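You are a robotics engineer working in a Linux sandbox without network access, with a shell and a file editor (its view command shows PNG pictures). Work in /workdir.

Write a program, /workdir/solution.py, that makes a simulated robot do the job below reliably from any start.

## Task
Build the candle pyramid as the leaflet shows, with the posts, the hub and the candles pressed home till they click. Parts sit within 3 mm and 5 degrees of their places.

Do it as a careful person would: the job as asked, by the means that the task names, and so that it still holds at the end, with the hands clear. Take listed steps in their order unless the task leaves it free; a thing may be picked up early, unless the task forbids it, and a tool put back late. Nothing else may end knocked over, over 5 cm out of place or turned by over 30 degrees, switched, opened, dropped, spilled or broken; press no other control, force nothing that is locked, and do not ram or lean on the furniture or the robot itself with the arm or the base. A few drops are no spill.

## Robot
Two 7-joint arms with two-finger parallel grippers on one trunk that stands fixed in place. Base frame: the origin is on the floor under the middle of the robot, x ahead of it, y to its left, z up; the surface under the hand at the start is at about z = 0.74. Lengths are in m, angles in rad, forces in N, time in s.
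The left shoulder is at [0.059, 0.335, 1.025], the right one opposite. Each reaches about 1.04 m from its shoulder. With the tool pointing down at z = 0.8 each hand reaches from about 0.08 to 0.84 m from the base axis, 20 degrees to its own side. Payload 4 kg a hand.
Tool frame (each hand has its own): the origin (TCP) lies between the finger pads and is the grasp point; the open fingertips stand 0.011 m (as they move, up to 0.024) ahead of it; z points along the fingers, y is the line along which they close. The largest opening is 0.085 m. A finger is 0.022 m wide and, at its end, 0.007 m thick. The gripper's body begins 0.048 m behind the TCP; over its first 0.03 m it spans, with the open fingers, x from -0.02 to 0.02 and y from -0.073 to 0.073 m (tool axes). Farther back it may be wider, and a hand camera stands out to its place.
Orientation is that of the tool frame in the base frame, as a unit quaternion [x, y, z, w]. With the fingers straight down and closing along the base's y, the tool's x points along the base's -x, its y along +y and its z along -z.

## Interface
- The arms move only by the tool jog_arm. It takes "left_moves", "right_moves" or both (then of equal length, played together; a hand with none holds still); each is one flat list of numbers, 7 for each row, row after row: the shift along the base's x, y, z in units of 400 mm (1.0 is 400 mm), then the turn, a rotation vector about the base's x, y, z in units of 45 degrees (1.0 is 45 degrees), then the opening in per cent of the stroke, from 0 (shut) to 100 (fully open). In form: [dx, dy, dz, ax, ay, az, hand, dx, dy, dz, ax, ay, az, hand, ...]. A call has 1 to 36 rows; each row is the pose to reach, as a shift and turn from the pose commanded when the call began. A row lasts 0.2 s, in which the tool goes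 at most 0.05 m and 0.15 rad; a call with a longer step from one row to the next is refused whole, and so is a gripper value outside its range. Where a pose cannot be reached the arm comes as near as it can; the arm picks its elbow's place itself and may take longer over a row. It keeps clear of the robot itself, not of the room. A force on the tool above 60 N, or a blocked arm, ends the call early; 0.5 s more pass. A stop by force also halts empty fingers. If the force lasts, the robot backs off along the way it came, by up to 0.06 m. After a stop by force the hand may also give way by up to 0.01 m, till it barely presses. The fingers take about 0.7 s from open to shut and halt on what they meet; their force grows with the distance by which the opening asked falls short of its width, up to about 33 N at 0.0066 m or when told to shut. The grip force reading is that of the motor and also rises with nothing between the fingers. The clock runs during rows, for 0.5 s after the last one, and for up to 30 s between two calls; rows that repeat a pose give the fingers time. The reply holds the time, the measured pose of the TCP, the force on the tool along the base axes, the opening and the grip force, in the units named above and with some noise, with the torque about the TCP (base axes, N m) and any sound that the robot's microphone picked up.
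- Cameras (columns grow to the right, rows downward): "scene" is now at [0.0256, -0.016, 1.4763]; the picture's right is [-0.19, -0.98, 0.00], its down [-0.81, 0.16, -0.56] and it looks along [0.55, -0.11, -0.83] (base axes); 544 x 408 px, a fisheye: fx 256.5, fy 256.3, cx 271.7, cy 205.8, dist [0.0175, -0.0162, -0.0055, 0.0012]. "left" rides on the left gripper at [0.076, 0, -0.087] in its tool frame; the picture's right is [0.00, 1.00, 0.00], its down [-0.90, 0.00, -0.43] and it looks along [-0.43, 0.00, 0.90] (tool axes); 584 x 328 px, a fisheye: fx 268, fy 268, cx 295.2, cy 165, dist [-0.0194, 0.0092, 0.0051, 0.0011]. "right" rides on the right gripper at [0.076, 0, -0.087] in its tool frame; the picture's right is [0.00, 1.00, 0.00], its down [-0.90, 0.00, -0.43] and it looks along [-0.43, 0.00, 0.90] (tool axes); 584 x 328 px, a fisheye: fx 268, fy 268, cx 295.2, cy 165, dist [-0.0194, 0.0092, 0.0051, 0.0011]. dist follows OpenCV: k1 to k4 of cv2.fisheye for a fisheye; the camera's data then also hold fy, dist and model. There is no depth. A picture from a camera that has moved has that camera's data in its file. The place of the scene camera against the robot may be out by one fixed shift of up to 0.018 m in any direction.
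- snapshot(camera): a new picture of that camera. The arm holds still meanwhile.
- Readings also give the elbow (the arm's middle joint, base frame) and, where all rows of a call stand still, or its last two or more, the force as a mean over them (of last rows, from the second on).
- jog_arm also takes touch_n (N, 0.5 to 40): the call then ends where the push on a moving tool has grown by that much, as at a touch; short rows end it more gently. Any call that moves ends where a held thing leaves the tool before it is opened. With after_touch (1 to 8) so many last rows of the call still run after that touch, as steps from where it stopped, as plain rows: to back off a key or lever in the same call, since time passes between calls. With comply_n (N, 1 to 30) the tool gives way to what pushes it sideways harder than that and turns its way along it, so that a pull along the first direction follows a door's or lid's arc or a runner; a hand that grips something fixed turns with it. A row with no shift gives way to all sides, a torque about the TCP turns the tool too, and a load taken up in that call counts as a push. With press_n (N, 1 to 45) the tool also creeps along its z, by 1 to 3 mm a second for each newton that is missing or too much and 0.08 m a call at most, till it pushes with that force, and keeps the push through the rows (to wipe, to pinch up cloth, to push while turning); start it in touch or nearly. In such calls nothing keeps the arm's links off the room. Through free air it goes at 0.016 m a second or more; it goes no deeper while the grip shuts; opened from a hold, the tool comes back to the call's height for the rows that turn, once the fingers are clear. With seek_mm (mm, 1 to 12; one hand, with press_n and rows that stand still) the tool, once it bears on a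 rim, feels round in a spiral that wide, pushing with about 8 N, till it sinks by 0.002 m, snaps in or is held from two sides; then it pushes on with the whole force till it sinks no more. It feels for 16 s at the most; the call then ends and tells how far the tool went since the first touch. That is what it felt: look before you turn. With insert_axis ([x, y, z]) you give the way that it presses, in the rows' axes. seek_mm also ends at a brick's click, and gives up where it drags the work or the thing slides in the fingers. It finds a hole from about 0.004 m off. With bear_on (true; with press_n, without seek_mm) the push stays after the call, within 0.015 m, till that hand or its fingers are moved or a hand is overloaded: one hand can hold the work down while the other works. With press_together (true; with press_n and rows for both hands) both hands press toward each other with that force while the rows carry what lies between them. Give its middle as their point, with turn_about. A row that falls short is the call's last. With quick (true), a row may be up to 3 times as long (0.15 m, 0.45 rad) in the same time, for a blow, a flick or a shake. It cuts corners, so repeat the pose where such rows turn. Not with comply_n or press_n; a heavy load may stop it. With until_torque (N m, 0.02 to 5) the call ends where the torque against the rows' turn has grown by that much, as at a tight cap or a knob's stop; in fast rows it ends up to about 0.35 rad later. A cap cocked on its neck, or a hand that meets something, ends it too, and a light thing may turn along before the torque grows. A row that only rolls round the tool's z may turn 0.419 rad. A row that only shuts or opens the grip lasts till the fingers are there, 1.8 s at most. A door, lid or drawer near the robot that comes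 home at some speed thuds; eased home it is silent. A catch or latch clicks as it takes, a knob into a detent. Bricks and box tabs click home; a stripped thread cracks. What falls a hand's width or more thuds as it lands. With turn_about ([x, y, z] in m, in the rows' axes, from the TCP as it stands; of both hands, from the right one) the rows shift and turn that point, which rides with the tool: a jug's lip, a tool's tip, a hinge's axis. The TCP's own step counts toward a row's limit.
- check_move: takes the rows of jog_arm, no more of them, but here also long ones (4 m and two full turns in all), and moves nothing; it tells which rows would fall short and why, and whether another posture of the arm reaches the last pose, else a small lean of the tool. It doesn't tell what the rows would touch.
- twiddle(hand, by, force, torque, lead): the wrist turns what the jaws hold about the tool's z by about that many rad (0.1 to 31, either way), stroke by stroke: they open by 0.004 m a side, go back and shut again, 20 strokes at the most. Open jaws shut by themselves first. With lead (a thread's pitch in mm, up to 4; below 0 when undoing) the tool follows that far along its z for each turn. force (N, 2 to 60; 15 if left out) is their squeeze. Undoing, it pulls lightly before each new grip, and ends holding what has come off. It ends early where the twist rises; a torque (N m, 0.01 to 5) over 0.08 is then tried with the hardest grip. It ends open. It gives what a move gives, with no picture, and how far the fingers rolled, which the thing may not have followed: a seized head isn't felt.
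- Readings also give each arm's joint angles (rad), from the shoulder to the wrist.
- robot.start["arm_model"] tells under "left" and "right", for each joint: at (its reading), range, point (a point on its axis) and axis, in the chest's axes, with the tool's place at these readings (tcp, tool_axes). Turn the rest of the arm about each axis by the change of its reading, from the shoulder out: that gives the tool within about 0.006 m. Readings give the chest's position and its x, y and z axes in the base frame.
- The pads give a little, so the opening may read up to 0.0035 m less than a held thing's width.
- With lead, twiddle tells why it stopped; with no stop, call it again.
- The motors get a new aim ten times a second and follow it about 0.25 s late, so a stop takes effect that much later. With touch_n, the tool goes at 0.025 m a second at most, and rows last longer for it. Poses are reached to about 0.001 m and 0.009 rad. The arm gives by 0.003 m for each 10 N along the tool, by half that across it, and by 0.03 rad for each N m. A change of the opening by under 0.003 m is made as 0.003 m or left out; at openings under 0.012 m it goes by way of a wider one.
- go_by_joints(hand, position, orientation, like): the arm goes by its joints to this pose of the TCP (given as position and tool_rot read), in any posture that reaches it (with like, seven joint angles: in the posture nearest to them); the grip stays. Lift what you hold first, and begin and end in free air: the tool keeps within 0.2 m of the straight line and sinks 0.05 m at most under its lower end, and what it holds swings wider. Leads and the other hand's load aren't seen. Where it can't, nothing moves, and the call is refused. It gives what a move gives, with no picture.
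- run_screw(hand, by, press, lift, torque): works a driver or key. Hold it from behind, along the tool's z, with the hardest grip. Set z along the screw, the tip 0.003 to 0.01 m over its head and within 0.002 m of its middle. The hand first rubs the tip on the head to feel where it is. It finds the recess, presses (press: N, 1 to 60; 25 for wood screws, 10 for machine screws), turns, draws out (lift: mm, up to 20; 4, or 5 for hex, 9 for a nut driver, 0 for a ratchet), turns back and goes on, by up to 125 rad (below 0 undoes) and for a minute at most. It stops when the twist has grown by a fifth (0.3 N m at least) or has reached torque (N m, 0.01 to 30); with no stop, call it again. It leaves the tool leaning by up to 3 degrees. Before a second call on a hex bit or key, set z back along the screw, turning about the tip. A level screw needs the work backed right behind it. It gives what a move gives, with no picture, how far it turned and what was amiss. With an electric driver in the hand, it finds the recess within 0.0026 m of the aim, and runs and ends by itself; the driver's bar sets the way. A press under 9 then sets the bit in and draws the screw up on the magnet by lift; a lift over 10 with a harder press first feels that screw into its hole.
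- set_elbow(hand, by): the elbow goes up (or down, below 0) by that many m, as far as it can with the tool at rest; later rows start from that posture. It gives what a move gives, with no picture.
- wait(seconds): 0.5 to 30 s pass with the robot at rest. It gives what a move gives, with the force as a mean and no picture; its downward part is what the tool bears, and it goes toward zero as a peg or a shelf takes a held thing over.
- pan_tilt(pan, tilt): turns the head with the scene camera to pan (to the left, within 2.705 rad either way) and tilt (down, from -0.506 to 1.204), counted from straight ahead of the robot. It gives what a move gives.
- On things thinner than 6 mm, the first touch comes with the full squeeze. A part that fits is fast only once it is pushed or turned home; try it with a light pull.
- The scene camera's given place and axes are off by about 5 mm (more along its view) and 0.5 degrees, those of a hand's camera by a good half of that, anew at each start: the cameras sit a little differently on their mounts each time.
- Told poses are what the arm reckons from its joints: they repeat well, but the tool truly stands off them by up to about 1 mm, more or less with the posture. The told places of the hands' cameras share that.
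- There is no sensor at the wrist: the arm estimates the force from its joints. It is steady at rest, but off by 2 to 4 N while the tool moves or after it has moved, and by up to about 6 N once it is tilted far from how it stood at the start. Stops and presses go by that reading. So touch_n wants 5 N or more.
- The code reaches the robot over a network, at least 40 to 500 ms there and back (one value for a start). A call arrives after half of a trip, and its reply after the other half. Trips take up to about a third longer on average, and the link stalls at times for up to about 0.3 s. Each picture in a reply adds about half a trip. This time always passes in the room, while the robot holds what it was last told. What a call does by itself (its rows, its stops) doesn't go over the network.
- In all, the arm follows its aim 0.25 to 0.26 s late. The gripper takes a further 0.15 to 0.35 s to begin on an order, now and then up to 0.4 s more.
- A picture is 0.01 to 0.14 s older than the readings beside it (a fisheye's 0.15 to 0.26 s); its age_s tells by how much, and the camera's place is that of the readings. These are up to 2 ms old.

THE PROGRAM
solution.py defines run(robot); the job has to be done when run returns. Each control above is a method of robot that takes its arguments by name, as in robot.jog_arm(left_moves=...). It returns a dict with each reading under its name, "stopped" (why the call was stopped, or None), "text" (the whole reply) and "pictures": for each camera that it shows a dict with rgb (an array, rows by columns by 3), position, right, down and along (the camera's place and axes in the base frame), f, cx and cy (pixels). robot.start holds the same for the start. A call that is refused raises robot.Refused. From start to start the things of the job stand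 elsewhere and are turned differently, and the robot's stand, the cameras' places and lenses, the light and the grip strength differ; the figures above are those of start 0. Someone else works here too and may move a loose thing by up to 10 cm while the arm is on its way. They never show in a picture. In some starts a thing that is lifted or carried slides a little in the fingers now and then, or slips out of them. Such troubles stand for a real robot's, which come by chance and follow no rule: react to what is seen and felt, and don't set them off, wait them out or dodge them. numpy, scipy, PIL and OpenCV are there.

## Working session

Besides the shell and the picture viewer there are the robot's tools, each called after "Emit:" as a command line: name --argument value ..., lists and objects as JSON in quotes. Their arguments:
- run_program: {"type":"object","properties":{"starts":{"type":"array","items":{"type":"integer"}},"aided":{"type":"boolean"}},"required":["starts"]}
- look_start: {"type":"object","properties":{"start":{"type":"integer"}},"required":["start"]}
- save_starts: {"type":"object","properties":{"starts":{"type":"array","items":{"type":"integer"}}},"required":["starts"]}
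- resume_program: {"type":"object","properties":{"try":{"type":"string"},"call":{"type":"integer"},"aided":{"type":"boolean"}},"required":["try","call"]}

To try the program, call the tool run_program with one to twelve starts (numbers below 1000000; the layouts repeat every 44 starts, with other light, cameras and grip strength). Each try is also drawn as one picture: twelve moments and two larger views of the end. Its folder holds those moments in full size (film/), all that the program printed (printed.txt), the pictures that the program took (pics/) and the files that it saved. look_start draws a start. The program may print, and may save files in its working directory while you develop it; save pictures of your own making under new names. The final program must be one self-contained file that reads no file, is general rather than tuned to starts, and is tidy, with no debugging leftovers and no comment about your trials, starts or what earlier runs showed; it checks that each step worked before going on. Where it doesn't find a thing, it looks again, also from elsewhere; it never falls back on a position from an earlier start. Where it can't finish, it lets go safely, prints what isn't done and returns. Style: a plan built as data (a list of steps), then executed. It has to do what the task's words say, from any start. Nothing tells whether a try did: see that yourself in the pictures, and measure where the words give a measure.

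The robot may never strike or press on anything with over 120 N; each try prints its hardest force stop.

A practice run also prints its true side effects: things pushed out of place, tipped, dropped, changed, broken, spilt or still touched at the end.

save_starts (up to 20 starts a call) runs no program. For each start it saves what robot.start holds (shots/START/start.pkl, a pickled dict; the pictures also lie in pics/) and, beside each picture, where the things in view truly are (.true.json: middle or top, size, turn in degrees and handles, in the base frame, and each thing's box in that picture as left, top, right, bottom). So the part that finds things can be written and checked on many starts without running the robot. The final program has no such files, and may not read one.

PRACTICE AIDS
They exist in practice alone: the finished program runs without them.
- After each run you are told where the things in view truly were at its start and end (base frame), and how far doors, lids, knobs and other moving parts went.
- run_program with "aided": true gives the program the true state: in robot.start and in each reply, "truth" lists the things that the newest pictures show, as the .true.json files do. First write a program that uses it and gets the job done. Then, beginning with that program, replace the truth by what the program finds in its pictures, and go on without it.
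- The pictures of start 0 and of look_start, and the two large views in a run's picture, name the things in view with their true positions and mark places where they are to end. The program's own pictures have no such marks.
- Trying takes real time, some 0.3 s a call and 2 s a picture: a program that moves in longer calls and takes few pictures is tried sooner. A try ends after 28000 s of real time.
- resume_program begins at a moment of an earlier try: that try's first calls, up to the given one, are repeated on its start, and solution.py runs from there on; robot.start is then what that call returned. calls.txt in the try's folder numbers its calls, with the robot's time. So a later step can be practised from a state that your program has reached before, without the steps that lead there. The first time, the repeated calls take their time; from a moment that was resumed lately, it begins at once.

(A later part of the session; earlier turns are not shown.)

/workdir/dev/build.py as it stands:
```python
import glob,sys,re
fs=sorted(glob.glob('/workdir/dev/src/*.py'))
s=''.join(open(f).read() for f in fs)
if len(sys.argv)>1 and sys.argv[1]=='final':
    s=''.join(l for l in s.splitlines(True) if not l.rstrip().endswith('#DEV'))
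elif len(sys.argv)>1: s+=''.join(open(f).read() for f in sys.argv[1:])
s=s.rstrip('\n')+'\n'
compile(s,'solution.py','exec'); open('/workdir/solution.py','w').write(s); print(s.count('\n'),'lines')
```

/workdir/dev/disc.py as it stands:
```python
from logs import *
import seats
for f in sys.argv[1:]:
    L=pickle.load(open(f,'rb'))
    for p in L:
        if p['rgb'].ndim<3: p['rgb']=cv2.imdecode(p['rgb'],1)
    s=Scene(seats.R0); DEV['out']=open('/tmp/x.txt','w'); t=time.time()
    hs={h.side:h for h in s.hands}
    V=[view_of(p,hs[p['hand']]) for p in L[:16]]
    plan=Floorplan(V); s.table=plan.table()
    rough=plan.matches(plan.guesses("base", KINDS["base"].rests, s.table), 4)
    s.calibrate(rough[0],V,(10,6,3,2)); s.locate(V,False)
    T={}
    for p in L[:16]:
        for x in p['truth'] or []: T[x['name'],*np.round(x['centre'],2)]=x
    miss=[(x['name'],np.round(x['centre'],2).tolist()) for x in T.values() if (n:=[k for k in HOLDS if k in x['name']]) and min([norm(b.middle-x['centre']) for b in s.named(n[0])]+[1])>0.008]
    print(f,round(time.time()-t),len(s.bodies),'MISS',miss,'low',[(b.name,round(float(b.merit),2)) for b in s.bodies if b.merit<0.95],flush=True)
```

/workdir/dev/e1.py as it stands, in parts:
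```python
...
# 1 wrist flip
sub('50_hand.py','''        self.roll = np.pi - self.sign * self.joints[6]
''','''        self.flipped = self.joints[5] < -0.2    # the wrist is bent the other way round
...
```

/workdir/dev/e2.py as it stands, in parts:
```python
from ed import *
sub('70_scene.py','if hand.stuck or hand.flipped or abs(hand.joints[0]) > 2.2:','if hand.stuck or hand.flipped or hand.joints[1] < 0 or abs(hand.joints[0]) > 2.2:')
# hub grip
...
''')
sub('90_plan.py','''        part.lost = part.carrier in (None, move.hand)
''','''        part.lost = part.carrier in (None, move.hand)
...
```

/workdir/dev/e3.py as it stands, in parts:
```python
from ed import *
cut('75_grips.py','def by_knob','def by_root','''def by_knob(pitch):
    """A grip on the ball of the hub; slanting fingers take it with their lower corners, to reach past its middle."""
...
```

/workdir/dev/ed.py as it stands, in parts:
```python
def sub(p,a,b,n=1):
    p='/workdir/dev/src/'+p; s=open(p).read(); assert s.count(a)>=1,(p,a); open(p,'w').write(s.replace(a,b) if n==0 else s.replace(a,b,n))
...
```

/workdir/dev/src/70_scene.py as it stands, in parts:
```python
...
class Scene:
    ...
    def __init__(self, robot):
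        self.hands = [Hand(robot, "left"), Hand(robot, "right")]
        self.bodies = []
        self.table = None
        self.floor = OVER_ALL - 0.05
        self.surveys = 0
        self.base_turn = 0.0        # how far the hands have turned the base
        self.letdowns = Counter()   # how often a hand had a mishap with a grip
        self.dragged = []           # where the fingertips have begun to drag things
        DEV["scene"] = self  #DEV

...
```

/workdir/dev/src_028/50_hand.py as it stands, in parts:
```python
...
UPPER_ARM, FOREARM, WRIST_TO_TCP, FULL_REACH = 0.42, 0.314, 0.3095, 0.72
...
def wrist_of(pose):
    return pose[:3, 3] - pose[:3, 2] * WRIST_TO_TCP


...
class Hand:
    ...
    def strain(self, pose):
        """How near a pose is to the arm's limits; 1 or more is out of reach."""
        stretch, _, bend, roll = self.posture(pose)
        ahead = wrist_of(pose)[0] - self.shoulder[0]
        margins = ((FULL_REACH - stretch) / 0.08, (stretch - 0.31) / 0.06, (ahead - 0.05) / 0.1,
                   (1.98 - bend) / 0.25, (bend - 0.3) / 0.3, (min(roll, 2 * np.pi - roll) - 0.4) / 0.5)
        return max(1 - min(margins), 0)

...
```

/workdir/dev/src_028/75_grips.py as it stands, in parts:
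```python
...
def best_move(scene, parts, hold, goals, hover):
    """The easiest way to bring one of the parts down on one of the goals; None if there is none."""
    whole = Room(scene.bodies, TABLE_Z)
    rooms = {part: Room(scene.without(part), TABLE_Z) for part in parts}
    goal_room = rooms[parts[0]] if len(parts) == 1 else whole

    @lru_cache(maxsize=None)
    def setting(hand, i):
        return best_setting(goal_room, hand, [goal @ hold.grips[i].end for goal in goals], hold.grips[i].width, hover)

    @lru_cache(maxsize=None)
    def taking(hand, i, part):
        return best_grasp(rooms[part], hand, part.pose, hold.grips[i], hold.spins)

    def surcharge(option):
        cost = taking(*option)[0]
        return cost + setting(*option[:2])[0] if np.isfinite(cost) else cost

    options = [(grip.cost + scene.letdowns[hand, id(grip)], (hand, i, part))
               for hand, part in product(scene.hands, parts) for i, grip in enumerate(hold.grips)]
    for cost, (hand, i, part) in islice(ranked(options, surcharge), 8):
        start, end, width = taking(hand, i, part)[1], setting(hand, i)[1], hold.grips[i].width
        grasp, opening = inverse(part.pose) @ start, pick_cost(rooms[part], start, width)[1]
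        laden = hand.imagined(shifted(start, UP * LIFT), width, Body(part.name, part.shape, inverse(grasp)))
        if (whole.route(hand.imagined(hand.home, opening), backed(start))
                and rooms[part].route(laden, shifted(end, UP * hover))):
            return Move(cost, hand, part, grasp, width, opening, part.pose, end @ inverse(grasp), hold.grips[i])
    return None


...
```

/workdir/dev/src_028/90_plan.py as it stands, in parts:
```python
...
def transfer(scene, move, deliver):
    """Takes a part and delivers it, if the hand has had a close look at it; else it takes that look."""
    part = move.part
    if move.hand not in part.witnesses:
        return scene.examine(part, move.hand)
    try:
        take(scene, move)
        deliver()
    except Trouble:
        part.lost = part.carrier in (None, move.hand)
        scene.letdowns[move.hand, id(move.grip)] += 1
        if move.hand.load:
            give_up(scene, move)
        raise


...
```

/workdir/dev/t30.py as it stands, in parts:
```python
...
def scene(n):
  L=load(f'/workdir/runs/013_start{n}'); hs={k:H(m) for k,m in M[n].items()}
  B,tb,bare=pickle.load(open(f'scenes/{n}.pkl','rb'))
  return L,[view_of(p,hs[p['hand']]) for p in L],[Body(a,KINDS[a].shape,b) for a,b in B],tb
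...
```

```bash
cd /workdir/dev; python3 - <<'E'
from ed import *
sub('50_hand.py','''        ahead = wrist_of(pose)[0] - self.shoulder[0]
        margins = ((FULL_REACH - stretch) / 0.08, (stretch - 0.31) / 0.06, (ahead - 0.05) / 0.1,
                   (1.98 - bend) / 0.25, (bend - 0.3) / 0.3, (min(roll, 2 * np.pi - roll) - 0.4) / 0.5)
''','''        ahead, across, _ = wrist_of(pose) - self.shoulder * (1, -1, 1)      # from the other shoulder
        margins = ((FULL_REACH - stretch) / 0.08, (stretch - 0.31) / 0.06,
                   (ahead - 0.05) / 0.1, (np.hypot(ahead, across) - 0.15) / 0.06,
                   (1.98 - bend) / 0.25, (bend - 0.3) / 0.3, (min(roll, 2 * np.pi - roll) - 0.4) / 0.5)
''')
sub('90_plan.py','''        scene.letdowns[move.hand, id(move.grip)] += 1
''','''        scene.letdowns.update([(move.hand, id(move.grip)), (move.hand, part)])
''')
sub('75_grips.py','''grip.cost + scene.letdowns[hand, id(grip)], (hand''','''grip.cost + scene.letdowns[hand, id(grip)] + scene.letdowns[hand, part], (hand''')
sub('70_scene.py','''had a mishap with a grip''','''had a mishap with a grip, and with a part''')
E
awk -F'[][|]' '$2>=1850 && $2<2260' ../runs/028_start14/notes.txt | grep -v -E "CHECK|track" | grep -v -E "TRUTH (tree|snow|post|cand|beam|spin|hub)" | cut -c1-200 | grep -E -v "mv . 24" | head -120
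```

```text
[1850|2480|295]    mv r 17 [ 675.8 -463.7  838.4] err [-0.5 -0.   0.2][ 0.3 -0.   0.1] w 20.00 F [-0.5  0.9  1.5] q [-0.1  0.9  0.   1.   0.2  1.2  1.5]  
[1856|2484|295]    mv r 23 [ 674.4 -491.4  841.9] err [ 0.2  0.2 -0.2][-0.   0.2  0.2] w 20.00 F [0.  0.4 0.1] q [-0.1  0.9  0.3  1.1 -0.3  1.1  0.1]  
[1856|2509|303] examine vane ('[-0.  -0.2 -0.5][-0.1  1.2 -0.1]', 32, 0.87, 0.65)
[1856|2509|303] TRUTH vane [ 0.7 -0.2  0.3] yaw -100.00 -100 tilt 32 32.25
[1856|2510|303] PLAN vane
[1856|2523|308] DETOUR 6.00 right 16.70 [ 677.6 -450.4  752.7][-100.1   10.4  -30.7] [525.1  98.8 753. ][ 30.   11.  -29.5]
[1874|2533|308]    mv r 20 [ 659.7 -462.7  828.2] err [-0.1  0.2  0. ][ 0.4 -0.3 -0. ] w 38.90 F [-1.1  0.2 -0.8] q [ 0.1  0.8  0.6  1.5 -0.7  0.8 -1. ]  
[1874|2534|308] pre vane [ 0.1  0.1 -0.2][-0.1  0.   0. ] sup 0.94 0.68 200
[1874|2534|308] TRUTH vane [ 0.6 -0.3  0.4] yaw -100.00 -100 tilt 32 32.23
[1876|2534|308]    mv r 3 [ 663.7 -462.4  813.9] err [0.1 0.4 0.4][-0.2  0.1  0. ] w 38.90 F [ 0.6  1.  -1.7] q [ 0.1  0.9  0.6  1.5 -0.7  0.8 -1. ]  
[1879|2536|308]    mv r 11 [ 673.5 -463.7  774.5] err [ 0.  -0.5 -0.2][-0.2  0.1  0. ] w 38.90 F [-0.1  0.  -0.7] q [ 0.1  0.9  0.5  1.5 -0.8  0.7 -1. ] {'touch_n': 9} 
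[1880|2537|308]    mv r 2 [ 676.  -464.8  780.7] err [ 2.5 -1.1  6.2][-0.1 -0.6 -0.1] w 11.80 F [ 2.  -0.1  7. ] q [ 0.1  0.9  0.6  1.5 -0.8  0.7 -1. ]  
[1880|2537|308] closed vane 11.80 of 16.70
[1882|2539|308]    mv r 2 [ 675.7 -464.6  780.7] err [-0.3  0.2  0. ][0. 0. 0.] w 38.90 F [ 1.4  0.9 -0.1] q [ 0.1  0.9  0.6  1.5 -0.8  0.7 -1. ]  
[1884|2540|308]    mv r 5 [ 663.  -462.7  812.9] err [-2.4  1.4 -6.5][0.4 0.6 0.1] w 38.90 F [ 0.4  0.  -0.4] q [ 0.1  0.9  0.6  1.5 -0.7  0.8 -1. ]  
[1884|2540|308] TROUBLE the fingers missed the vane
[1888|2543|308]    mv r 14 [ 648.6 -239.1  996.2] err [0.2 0.1 0.1][-0.2  0.1  0.1] w 38.90 F [ 0.5  0.1 -1.2] q [ 0.2  0.7  0.5  1.2 -0.7  1.4 -1.4]  
[1900|2551|308]    mv r 1 [ 581.7  -65.4 1027.8] err [-0.3  0.2  0.2][-0.1 -0.1  0.2] w 38.90 F [ 0.3  0.2 -0.5] q [ 0.4  0.6 -0.3  1.1  0.3  1.4  2.1]  
[1907|2557|309]    mv r 3 [ 665.  -104.7 1050.6] err [-0.2  0.7 -0.2][ 0.3  0.1 -0.1] w 38.90 F [ 0.1  1.  -2. ] q [ 0.3  0.6  0.1  1.1 -0.2  1.2  0.5]  
[1915|2562|309]    mv r 4 [536.8  16.1 954.3] err [0.4 0.2 0.5][0.1 0.1 0.1] w 38.90 F [0.5 0.3 0.2] q [1.  0.8 0.  1.3 0.7 1.3 1.2]  
[1915|2566|311] base [673.6 -99.3 740.1][-178.1    0.    -0. ] 0.69
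[1915|2571|313] TRUTH vane [ 0.1 -1.  -1. ] yaw -78.00 -78 tilt 3 0.11
[1915|2572|313] TRUTH vane [-0.3 -0.8 -2. ] yaw 162.00 162 tilt 4 0.11
[1915|2572|313] TRUTH vane [ 0.8 -0.7 -2.1] yaw 102.00 102 tilt 3 0.11
[1915|2572|313] TRUTH vane [-0.2  0.1 -1.9] yaw -138.00 -138 tilt 4 0.11
[1928|2585|315]    mv r 4 [ 675.6 -463.4  838.2] err [-0.5  0.4  0.4][0.2 0.1 0.2] w 38.90 F [-0.4  1.   0.1] q [-0.1  1.   0.2  1.   0.   1.2  1.6]  
[1938|2592|315]    mv r 14 [ 657.8 -514.6  838. ] err [ 0.  -0.2  0.2][-0.3  0.2 -0. ] w 38.90 F [ 0.1  0.7 -1.1] q [-0.1  1.   0.8  1.1 -0.8  1.3 -1.3]  
[1943|2597|315]    mv r 23 [ 674.2 -491.1  842.1] err [0.1 0.5 0.4][ 0.1  0.3 -0.1] w 38.90 F [ 0.6  0.3 -0.4] q [-0.   0.9  0.5  1.1 -0.4  1.1  0.2]  
[1943|2607|323] examine vane ('[30.2 -7.1 -6.1][-1.9 47.8 -9.3]', 76, 0.78, 0.6)
[1943|2607|323] TRUTH vane [-0.1  0.1  0.1] yaw -112.00 -112 tilt 77 75.97
[1943|2607|323] PLAN vane
[1943|2615|329] DETOUR 8.82 right 11.80 [ 707.9 -457.4  746.4][-112.    -5.5  -75.9] [519.   99.  753.1][  0.    9.5 -34. ]
[1964|2627|329]    mv r 1 [ 689.5 -468.8  841.7] err [ 0.1  0.4 -0.3][-0.3  0.   0. ] w 38.90 F [ 0.9 -0.3 -0.7] q [-0.1  0.9  0.1  1.1  0.1  1.1  1.9]  
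[1975|2634|330]    mv r 20 [ 673.4 -514.1  841.5] err [ 0.2 -0.4 -0.5][ 0.2 -0.2  0.2] w 38.90 F [ 0.4  1.2 -0.7] q [-0.   1.   0.8  1.1 -0.9  1.2 -1.6]  
[1981|2640|330]    mv r 1 [ 697.1 -496.1  846.6] err [0.3 0.9 0.6][ 0.  -0.2 -0.1] w 38.90 F [-0.5  0.  -0.3] q [-0.   1.   0.5  1.  -0.5  1.1  0.2]  
[1981|2648|336] examine vane ('[ 0.2 -0.6  0. ][-0.  -0.1 -0.1]', 76, 0.82, 0.62)
[1981|2648|336] TRUTH vane [-0.3  0.6  0.1] yaw -112.00 -112 tilt 77 75.84
[1981|2648|336] PLAN vane
[1981|2654|341] DETOUR 8.77 right 11.80 [ 708.1 -457.9  746.5][-112.1   -5.5  -75.8] [519.   99.  753.1][  0.    9.5 -34. ]
[1999|2663|341]    mv r 23 [ 700.6 -441.7  819.9] err [-0.2 -0.2 -0.8][-0.   0.1 -0.3] w 34.00 F [1.6 0.1 1.1] q [0.2 1.  0.4 1.2 0.1 1.  1.1]  
[1999|2665|341] pre vane [-0.4  0.6 -0.1][-0.   0.1  0.1] sup 0.81 0.61 220
[1999|2665|341] TRUTH vane [0.1 0.  0.2] yaw -112.00 -112 tilt 77 75.95
[2001|2665|341]    mv r 3 [ 701.9 -447.7  807.5] err [ 0.2 -0.4  0.5][0.  0.  0.1] w 34.00 F [0.8 1.3 0.3] q [0.2 1.  0.4 1.2 0.1 0.9 1.1]  
[2004|2667|341]    mv r 11 [ 704.8 -464.4  770.8] err [-0.1 -0.1 -0.2][0.  0.  0.1] w 34.00 F [-0.1  1.1  1. ] q [0.2 1.1 0.4 1.2 0.1 0.9 1.1] {'touch_n': 9} 
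[2005|2669|341]    mv r 2 [ 704.9 -464.4  771. ] err [0.1 0.  0.2][0. 0. 0.] w 11.80 F [0.  1.  1.3] q [0.2 1.1 0.4 1.2 0.1 0.9 1.1]  
[2005|2669|341] closed vane 11.80 of 11.80
[2007|2671|341]    mv r 6 [ 704.5 -464.5  802.9] err [-0.4 -0.1 -0.1][-0. -0.  0.] w 11.80 F [-1.3  0.7  1. ] q [0.2 1.  0.4 1.1 0.1 0.9 1.1]  
[2024|2692|343]    mv r 18 [531.6  83.5 800.6] err [-0.2  0.3 -0.4][-0.   0.1  0.5] w 11.80 F [ 0.5  0.  -2.2] q [ 0.4  0.9  0.1  1.8 -1.9  0.8 -2. ]  
[2024|2694|344] held vane [ 0.3  0.6 -0.4][-0.2 -0.   0. ] sup 0.76 0.58 110
[2024|2695|344] TRUTH vane [ 0.1 -0.2  0.1] yaw 0.00 0 tilt 36 35.40
[2027|2697|344]    mv r 5 [531.5  82.2 776.3] err [ 0.  -0.3  0. ][-0.3  0.1  0. ] w 11.80 F [ 0.1 -2.2 -2.2] q [ 0.4  1.   0.1  1.8 -2.   0.9 -2. ]  
[2029|2699|344]    mv r 7 [531.6  82.4 768.8] err [ 0.1 -0.1  0.5][0.1 0.3 0. ] w 11.80 F [ 0.5 -1.7 -1.7] q [ 0.4  1.   0.1  1.8 -2.   0.9 -1.9] {'touch_n': 6} 
[2030|2701|344]    mv r 2 [531.7  82.4 768.9] err [0.1 0.  0.1][-0.  -0.1 -0.1] w 20.00 F [ 0.6 -1.7 -1.6] q [ 0.4  1.   0.1  1.8 -2.   0.9 -1.9]  
[2032|2702|344]    mv r 5 [523.7  50.6 791.6] err [-0.8  0.2 -0.2][0. 0. 0.] w 20.00 F [ 0.9 -1.1 -2.3] q [ 0.4  0.9  0.1  1.9 -1.9  0.9 -1.9]  
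[2047|2711|344]    mv r 14 [ 360.1 -559.9 1100.4] err [0.1 0.1 0.4][-0.2 -0.  -0.4] w 20.00 F [-0.5  0.8 -0.5] q [-0.4  0.1  0.3  1.5 -0.   1.5  2.8]  
[2052|2714|344]    mv l 20 [534.3  90.8 838.1] err [-0.   0.2 -0.2][-0.1 -0.   0.1] w 33.70 F [-1.3 -0.4 -0.7] q [ 0.7  0.7  0.3  1.6 -0.1  0.7  2.4]  
[2060|2721|344]    mv l 11 [586.6  99.6 837.4] err [-0.8 -0.4 -0.9][-0.  -0.  -0.2] w 33.70 F [-0.6 -0.7  1.3] q [ 0.7  1.1  0.9  1.1 -0.8  1.5  0.1]  
[2066|2726|344]    mv l 23 [555.5 127.2 838.7] err [0.3 0.3 0.4][-0.1 -0.1  0.2] w 33.70 F [0.3 1.  0.2] q [ 0.9  1.   1.2  1.6 -1.1  1.3 -1.2]  
[2066|2737|352] examine vane ('[-1.2 -2.  -0.1][ 3.4  1.  -0.1]', 32, 0.83, 0.72)
[2066|2737|352] TRUTH vane [0.3 0.8 0.6] yaw 1.00 1 tilt 32 32.12
[2066|2738|354] PLAN vane 10.09 left [523.5 111.4 776.5][ 12.6 -10.1 149.6] [ 698.8 -108.4  984.7][ -18.5  -24.  -179.9] 33.80
[2066|2742|358] TURN 1.62 vane right 60.00 of 60.00
[2090|2755|358]    mv l 18 [ 360.2  559.6 1100.3] err [ 0.2 -0.4  0.3][ 0.  -0.3  0.1] w 33.70 F [-0.1  0.  -0.2] q [-0.   0.2  0.8  1.5 -0.1  1.5  2.9]  
[2097|2759|358]    mv r 4 [ 620.8  -82.  1036.6] err [0.2 0.5 0.5][-0.1 -0.1  0.1] w 34.00 F [ 0.   0.3 -1.1] q [ 0.6  0.7  0.3  1.  -0.1  1.4 -0.7]  
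[2097|2760|358] host hub [-0.2 -0.2 -0.1][-0.5  0.  -0.5] sup 0.73 0.36 155
[2099|2761|358]    mv r 3 [ 622.9  -83.4 1021.6] err [-0.7 -0.9  0.4][ 0.4 -0.2  0.5] w 34.00 F [ 0.4  0.6 -2.1] q [ 0.6  0.7  0.3  1.  -0.1  1.3 -0.7]  
[2102|2763|358]    mv r 11 [631.3 -85.2 981.6] err [-0.2  0.3 -0.5][-0.1 -0.2 -0.5] w 34.00 F [0.  1.1 0.2] q [ 0.6  0.7  0.3  1.1 -0.1  1.2 -0.7] {'touch_n': 9} 
[2103|2765|358]    mv r 2 [632.2 -84.5 981.6] err [0.9 0.7 0. ][0. 0. 0.] w 11.80 F [0.  0.9 0.2] q [ 0.6  0.7  0.3  1.1 -0.1  1.2 -0.7]  
[2103|2765|358] closed vane 11.80 of 11.80
[2108|2777|358]    mv r 21 [ 639.3 -127.   982.1] err [-0.2 -0.6 -0.3][-0.2  0.1  0.2] w 11.80 F [ 0.4 -0.4 -0.6] q [ 0.3  0.6  0.   1.2 -0.1  1.1  0.5]  
[2110|2779|358]    mv r 2 [ 639.2 -127.   982.1] err [-0.1  0.   0. ][0. 0. 0.] w 34.00 F [ 0.3 -0.3 -0.5] q [ 0.3  0.6  0.   1.2 -0.1  1.1  0.5]  
[2111|2780|358]    mv r 5 [ 632.5 -131.9 1022. ] err [-0.5  0.2  0.7][0. 0. 0.] w 34.00 F [-0.4  0.8 -1.2] q [ 0.3  0.6  0.   1.1 -0.1  1.2  0.5]  
[2118|2784|358]    mv r 3 [ 624.3  -83.9 1036.7] err [ 0.5  0.  -0.2][ 0.1 -0.  -0.2] w 34.00 F [ 0.1  0.2 -0.2] q [ 0.4  0.6 -0.3  1.2  0.6  1.2  2. ]  
[2125|2790|358]    mv r 1 [ 660.1 -120.3 1048.5] err [ 0.2 -0.3 -0. ][ 0.4 -0.2  0.1] w 34.00 F [-0.1  0.4 -2. ] q [ 0.1  0.6 -0.2  1.  -0.2  1.2  0.8]  
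[2125|2792|359] PLAN vane 7.74 left [539.7 111.6 773.4][-13.4  31.  144.5] [664.3 -56.3 984.2][ 98.6  23.6 179.6] 25.80
[2134|2801|363]    mv r 19 [ 359.7 -559.4 1099.1] err [-0.3  0.6 -0.9][-0.2 -0.1  0.1] w 34.00 F [-0.4  1.2  0.8] q [-0.7  0.2 -0.1  1.5  0.   1.5  2.7]  
[2142|2806|363]    mv l 8 [569.2 137.  811.8] err [-0.3 -0.3  0. ][-0.1 -0.2 -0.1] w 25.50 F [-0.2  1.4  1.5] q [ 0.3  1.3  0.6  0.8 -1.   1.9  0.3]  
[2142|2807|363] pre vane [-0.3 -0.4  0. ][-0. -0.  0.] sup 0.86 0.76 175
[2142|2807|363] TRUTH vane [0.6 1.1 0.5] yaw 1.00 1 tilt 32 32.11
[2144|2808|363]    mv l 3 [561.6 129.8 801.5] err [ 0.6 -0.1  0.2][-0.1 -0.2 -0.2] w 25.50 F [0.8 2.5 0.7] q [ 0.3  1.3  0.6  0.9 -1.   1.9  0.3]  
[2147|2810|363]    mv l 11 [539.1 111.7 772.9] err [-0.3  0.5 -0.5][0.1 0.  0.2] w 25.50 F [-0.7  2.   2.3] q [ 0.3  1.3  0.6  1.  -1.   1.8  0.3] {'touch_n': 9} 
[2149|2811|363]    mv l 2 [539.2 111.7 773. ] err [0.1 0.  0.1][0. 0. 0.] w 11.80 F [-0.8  1.7  2.2] q [ 0.3  1.3  0.6  1.  -1.   1.8  0.3]  
[2149|2811|363] closed vane 11.80 of 11.80
[2151|2813|363]    mv l 6 [538.9 111.9 805.6] err [-0.3  0.2  0.6][-0.  0.  0.] w 11.80 F [0.6 1.3 0.4] q [ 0.3  1.2  0.6  1.  -1.   1.8  0.3]  
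[2158|2820|363]    mv l 6 [ 664.9  -56.8 1017.8] err [ 0.8 -0.1 -0.3][-0.   0.1  0. ] w 11.80 F [-0.1  2.4  0.4] q [ 0.7  1.   1.   0.7 -1.2  1.6 -1.9]  
[2160|2821|363]    mv l 4 [ 688.3  -52.6 1018.3] err [-0.5  0.3  0. ][-0.   0.1  0. ] w 11.80 F [-0.6  1.2  1.4] q [ 0.6  1.   1.   0.5 -1.2  1.6 -2. ]  
[2160|2822|363] held vane [0.3 0.4 0.6][ 0.5 -0.3 -0.2] sup 0.84 0.62 156
[2160|2823|364] TRUTH vane [-0.3 -0.3  0.2] yaw 99.00 99 tilt 1 1.07
[2162|2825|364]    mv l 5 [ 639.4  -59.9 1017.9] err [-0.   0.6 -0.1][-0.   0.1  0. ] w 11.80 F [1.1 1.2 1.2] q [ 0.8  0.9  1.   0.8 -1.2  1.6 -1.8]  
[2162|2826|364] held vane [ 0.  -0.1 -0. ][ 0.1 -0.1 -0.1] sup 0.78 0.50 156
[2162|2826|364] TRUTH vane [-0.5  0.1 -0.5] yaw 99.00 98 tilt 1 1.20
[2162|2826|364] host hub [ 0.3 -0.4  0.3][0.6 0.  0.1] sup 0.79 0.53 162
[2164|2828|364]    mv l 4 [ 664.1  -58.2 1018. ] err [-0.1 -0.3 -0.1][0.1 0.2 0. ] w 11.80 F [0.6 1.8 1.9] q [ 0.7  1.   1.   0.6 -1.2  1.6 -1.9]  
[2165|2829|364]    mv l 3 [ 664.4  -58.3 1005.1] err [ 0.1 -0.6 -0. ][ 0.2 -0.4 -0.1] w 11.80 F [-0.3  0.2  0.4] q [ 0.7  1.   1.   0.7 -1.2  1.6 -1.9]  
[2165|2830|364] held vane [-0.2  0.1  0.6][-0.5 -0.2  0. ] sup 0.82 0.59 155
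[2165|2831|364] TRUTH vane [-0.1  0.2  0. ] yaw 99.00 99 tilt 1 1.10
[2165|2831|364] host hub [0.  0.1 0. ][ 0.2 -0.1  0.1] sup 0.80 0.55 234
[2167|2832|364]    mv l 3 [ 664.6  -58.2 1002.2] err [ 0.1 -0.   0.4][-0.2  0.1 -0. ] w 11.80 F [-0.8  1.   0.5] q [ 0.7  1.   1.   0.7 -1.2  1.6 -1.9]  
[2168|2833|364]    mv l 3 [ 664.7  -58.2 1002.1] err [ 0.2 -0.   0.3][-0.2  0.1 -0. ] w 11.80 F [-0.7  1.   0.4] q [ 0.7  1.   1.   0.7 -1.2  1.6 -1.9]  
[2172|2839|364]    mv l 13 [664.3 -58.1 984.7] err [-0.3 -0.5  7.9][ 0.3 -0.2 -0. ] w 11.80 F [1.3 0.8 2.4] q [ 0.7  1.   1.   0.7 -1.2  1.5 -1.9] {'touch_n': 6} stopped in row 13 (left hand): the for
[2172|2839|364] TOUCH vane (0.0, 0.0) [-0.2 -0.2  0.8][ 0.3 -0.2 -0. ]
[2173|2842|364]    mv l 2 [664.3 -58.  984.6] err [ 0.   0.1 -0.1][0. 0. 0.] w 20.00 F [1.3 0.7 1.3] q [ 0.7  1.   1.   0.7 -1.2  1.5 -1.9]  
[2175|2843|364]    mv l 5 [ 661.7  -43.2 1021.6] err [-0.1 -0.2  0. ][0. 0. 0.] w 20.00 F [ 0.6 -0.8  0.5] q [ 0.7  1.   1.   0.7 -1.1  1.6 -1.9]  
[2175|2844|364] elbow 0.03 0.01
[2180|2846|364]    mv l 11 [ 635.5   10.2 1039.2] err [-0.5  0.4 -0.8][-0.1  0.3  0.1] w 20.00 F [-0.3 -0.7 -0.1] q [ 0.7  0.7  0.7  1.1 -0.8  1.2 -2.1]  
[2187|2851|364]    mv l 5 [ 615.6  -33.3 1043.1] err [-0.3  0.2  0.3][-0.5  0.1  0.3] w 20.00 F [-0.2 -0.5  0.1] q [ 1.1  0.6  0.6  1.3  0.   0.8 -0.7]  
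[2187|2853|365] TRUTH vane [-1.1  0.2 -2.5] yaw 99.00 99 tilt 3 1.68
[2187|2853|365] PLAN vane
[2187|2860|371] DETOUR 10.04 right 11.80 [ 824.8 -486.8  763.2][ 81.   10.5 151.4] [559.6  58.7 752.8][ 90.   0. 167.]
[2202|2868|371]    mv l 7 [ 359.8  559.7 1099.7] err [-0.2 -0.3 -0.3][0.1 0.1 0. ] w 20.00 F [ 0.2 -0.8  0. ] q [ 0.2  0.2  1.   1.5 -0.2  1.5  3. ]  
[2207|2871|372]    mv r 21 [ 794.  -415.1  835.1] err [ 0.3 -0.1  0.1][ 0.1 -0.  -0.1] w 34.00 F [-0.1  1.6 -0.2] q [-0.1  1.  -0.2  1.   0.6  0.8  2.1]  
[2220|2881|372]    mv r 6 [ 784.5 -464.7  835.4] err [-0.5 -0.4  0.4][-0.2 -0.3  0.2] w 34.00 F [ 0.4  1.  -2. ] q [-0.1  1.   0.6  1.1 -1.   0.9 -2. ]  
[2228|2887|372]    mv r 5 [ 810.9 -439.9  846.7] err [-0.5 -0.3  0. ][ 0.1 -0.4 -0.1] w 34.00 F [-0.1 -0.5 -0.5] q [ 0.   1.   0.3  0.9 -0.3  0.9 -0.1]  
[2228|2893|377] examine vane ('[  4.8  -3.  -10.5][ 28.7 173.6 -32.6]', 31, 0.83, 0.65)
[2228|2893|377] TRUTH vane [ 0.3 -0.6  0.3] yaw 80.00 80 tilt 32 31.40
[2228|2894|378] PLAN vane 5.42 right [ 816.7 -481.8  776.7][ 92.1 -10.4 150.2] [694.3 -84.1 984.8][  38.3  -25.2 -178.7] 33.80
[2245|2907|382]    mv r 1 [ 790.1 -491.5  824.1] err [ 0.4 -0.   0.4][0.1 0.2 0.4] w 34.00 F [ 0.1 -0.4 -0.4] q [-0.6  1.  -0.5  1.1  0.   0.6  1.9]  
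[2245|2908|382] pre vane [-0.3 -0.2 -0.1][-0.   0.  -0.1] sup 0.85 0.65 176
[2245|2908|382] TRUTH vane [ 0.6 -0.3  0.4] yaw 80.00 80 tilt 32 31.38
[2246|2909|382]    mv r 3 [ 796.6 -489.3  810.1] err [-0.2 -0.3 -0.7][ 0.2 -0.3  0.1] w 34.00 F [ 0.3 -0.2 -1.5] q [-0.6  1.1 -0.4  1.1  0.   0.6  1.9]  
```

```bash
cd /workdir/dev; grep -h "closed vane" ../runs/02[4-8]*/notes.txt | awk '$6!=11.8 || $4<10.8 || $4>12.5{print $4,$6}' | sort -k2,2n -k1,1n | tr '\n' ';'; grep -h "closed vane" ../runs/02[4-8]*/notes.txt | wc -l; cat src/25_parts.py src/27_gripper.py
```

```text
6.80 6.80;7.30 6.80;14.30 11.80;14.30 11.80;14.40 11.80;11.80 16.70;12.00 16.70;12.10 16.70;16.60 16.70;16.70 16.70;16.70 16.70;16.70 16.70;16.80 16.70;16.80 16.70;16.80 16.70;16.80 16.70;16.80 16.70;16.80 16.70;16.80 16.70;16.80 16.70;16.80 16.70;16.80 16.70;16.80 16.70;16.90 16.70;16.90 16.70;16.90 16.70;16.90 16.70;16.90 16.70;17.20 16.70;17.30 16.70;17.30 16.70;17.30 16.70;312
# ---------------------------------------------------------------- the kit

POST_SEATS = [(68, 0), (-68, 0)]
CUP_SEATS = polar(78, np.array([54, 126, 234, 306]) * DEG)
RING_SEATS = polar(31, np.array([30, 150, 270]) * DEG)
RACK_HOLES = {"spindle": (60, -60), "post": (40, 95, -40, -95)}     # along the long rack, either way round
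VANE_RADIUS = 28
BLADE_ROLL = 30.3 * DEG
BASE_TOP = 24
STAGE_TOP = 26
HUB_TOP = 18.2
SWEEP = 0.117       # how far the vanes reach out over the base


def base_shape():
    shape = Shape(4).turned([(100, 0), (100, 16.5), (98.3, 20.5), (95.5, 23), (92, BASE_TOP)], BROWN)
    shape.step = 2
    shape.hole(circle(3.9), BASE_TOP)
    for at in POST_SEATS:
        shape.hole(circle(5.1, at), BASE_TOP)
    for at in CUP_SEATS:
        shape.turned([(14.5, BASE_TOP), (14.5, 26.5), (10.6, 26.5), (10.6, 37.5)], BRASS, at, under=False)
        shape.hole(circle(7.3, at), 37.5)
    return shape


def spindle_shape():
    shape = Shape().turned([(1.5, 0), (3.5, 3), (3.5, 20)], BRASS)
    shape.turned([(46.7, 20), (46.7, STAGE_TOP)], PALE)
    shape.turned([(6.5, STAGE_TOP), (6.5, 120), (3.8, 124.5)], PALE, under=False)
    shape.turned([(3.8, 124.5), (3.8, 190.5), (2.8, 191), (2.8, 198.5), (1, 203)], BRASS, under=False)
    for at in RING_SEATS:
        shape.turned([(13.8, STAGE_TOP), (13.8, 32)], PALE, at, under=False).hole(circle(10.7, at), 32, PALE)
    return shape


def snowman_shape():
    shape = Shape().turned([(8.5, 0), (10, 2), (10, 8)], PALE)
    shape.ball(11.5, 17.7, WHITE).ball(9, 34.2, WHITE).ball(7, 47.4, WHITE, 55)
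    shape.turned([(6.6, 41), (6.6, 44)], RED)
    return shape.turned([(8.3, 52.7), (8.3, 54.2), (4.9, 54.2), (4.9, 63)], BLACK)


def tree_shape():
    shape = Shape().turned([(8.5, 0), (10, 2), (10, 8)], PALE)
    tiers = [(12, 8.2), (5.7, 21.2), (10.4, 21.2), (5, 34), (8.2, 34), (4.3, 47), (6.2, 47), (0.5, 60.4)]
    return shape.turned(tiers, GREEN)


def post_shape():
    return Shape().turned([(3.5, 0), (5, 1.5), (5, 13), (10, 13), (10, 29), (6.8, 36), (9.4, 52), (7.2, 126.5),
                           (10, 132.5), (10, 148.2), (4, 148.2), (4, 161), (1.5, 165)], PALE)


def beam_shape():
    shape = Shape(3).prism(rectangle(-85, 85, -13, 13), 0, 12, BROWN)
    for at in POST_SEATS + [(0, 0)]:
        shape.hole(circle(4.6, at), 12)
    return shape


def candle_shape():
    return Shape().turned([(5.3, 0), (6.9, 2), (6.9, 65.3), (1.8, 74)], RED)


def hub_shape():
    shape = Shape().turned([(37.6, 0), (37.6, HUB_TOP)], BROWN)
    shape.turned([(7.6, HUB_TOP), (7.6, 33), (1, 36)], BRASS, under=False)
    mouth = level(rectangle(VANE_RADIUS - 3.6, VANE_RADIUS + 3.6, -3.6, 3.6), 0)
    for k in range(6):
        shape.hole(carry(spin(k * 60 * DEG), mouth)[:, :2], HUB_TOP)
    return shape


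def vane_shape():
    """Its origin is where the peg leaves the root block; the blade points along x."""
    shape = Shape(1.5).prism(rectangle(-5.8, 28, -5.9, 5.9), 0, 11.8, PALE)
    square = rectangle(-3.4, 3.4, -3.4, 3.4)
    shape.prism(square, -11.7, 0, PALE).prism(square, -13.7, -11.7, PALE, foot=square * 0.65)
    half = [(24.7, 9.3), (81.4, 20.5), (84.6, 19.1), (87.4, 16.3), (88.4, 12.8)]
    blade = np.array([(x, -y) for x, y in half] + half[::-1])
    return shape.prism(blade, -1, 1, PALE, frame((0, 0, 5.8), (BLADE_ROLL, 0, 0)))


def pyramid_shape():
    """The room that the finished pyramid takes up, wherever its vanes stand."""
    shape = Shape().turned([(SWEEP / MM, 205), (SWEEP / MM, 233)], PALE)
    return shape.prism(rectangle(-85, 85, -13, 13), 0, 176, PALE).turned([(85, 0), (85, 100)], PALE)


def rack_shape(length, width, height=18):
    return Shape(3).prism(rectangle(-length / 2, length / 2, -width / 2, width / 2), 0, height, PALE)


def leaflet_shape():
    """A folded card; its origin is the middle of its front foot, and it leans back along x."""
    shape = Shape(6).prism(rectangle(0, 1, -211, 211), 0, 303, WHITE, spin(29.4 * DEG, 1))
    return shape.prism(rectangle(0, 193, -211, 211), 0, 1, WHITE)


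# ---------------------------------------------------------------- the gripper, in its tool frame

FULL_OPENING = 0.085
TIP_CLOSED = 24 * MM


@lru_cache(maxsize=None)
def finger_shape(opening_mm):
    """Both fingers and the palm."""
    gap_side = opening_mm / 2
    tip = np.sqrt(57.15 ** 2 - (gap_side - 4.9) ** 2) - 33
    pad = np.array([(0, 0), (0, -38), (14, -38), (14, -9), (7.5, 0)]) + (gap_side, tip)
    links = np.array([(gap_side + 1, tip - 37), (6, -75), (72, -88), (gap_side + 36, tip - 44)])
    across = frame(rotvec=np.ones(3) * 120 * DEG / np.sqrt(3))
    shape = Shape(50)
    for side in (across, spin(np.pi) @ across):
        shape.prism(pad, -11, 11, BLACK, side).prism(links, -19, 19, BLACK, side)
    return shape.prism(np.array([(-22, -48), (-40, -70), (-40, -90), (40, -90), (40, -70), (22, -48)]),
                       -20, 20, BLACK, across)


@lru_cache(maxsize=None)
def forearm_shape():
    return Shape(50).prism(circle(55, step=50), 0, 310, BLACK)


@lru_cache(maxsize=None)
def wrist_shape():
    """What lies behind the palm: housing, cameras and wrist."""
    octagon = polar(1.08, (np.arange(8) + 0.5) * 45 * DEG)
    shape = Shape(50).prism(octagon * 39, -150, -80, BLACK).prism(octagon * 50, -360, -150, BLACK)
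    shape.prism(rectangle(30, 100, -17, 17), -122, -80, BLACK)
    shape.prism(rectangle(-60, -30, -24, 24), -128, -86, BLACK)
    return shape.prism(rectangle(-75, 75, -48, 48), -186, -148, BLACK)
```

```bash
cd /workdir/dev; python3 build.py; export OMP_NUM_THREADS=1; (python3 disc.py surveys/13.pkl surveys/16.pkl surveys/8.pkl > /tmp/d1.txt 2>&1 &) ; python3 sim.py 14 2>&1 | tail -5; python3 disc.py surveys/23.pkl; sleep 20; cat /tmp/d1.txt
```

```text
2450 lines
14 sp4l sp4l tr3l tr3l tr4l tr4l sn6r sn6r po3l po3l po7l po7l be2r be2r ca2l ca2l ca3l ca3l ca4r ca4r ca4r ca4r hu3r hu3r va3r va4r va4r va6r TURN1(var-30) va3r va3r va6r va6r va8r TURN2(var-60) va6r va6r va- DETOUR6 va- DETOUR6 va- TURN2(var-60) va6r va6r | t=1598 calls=547 pics=181 cpu=197
surveys/23.pkl 37 24 MISS [] low [('rack', 0.81), ('post', 0.82)]
surveys/13.pkl 25 24 MISS [] low [('rack', 0.87), ('post', 0.8)]
surveys/16.pkl 32 24 MISS [] low [('rack', 0.82), ('spindle', 0.85), ('post', 0.93), ('vane', 0.95)]
surveys/8.pkl 26 24 MISS [] low [('rack', 0.85), ('spindle', 0.8)]
```

```bash
cd /workdir/dev; rm -rf src_029; cp -r src src_029
```

```text
(no output)
```

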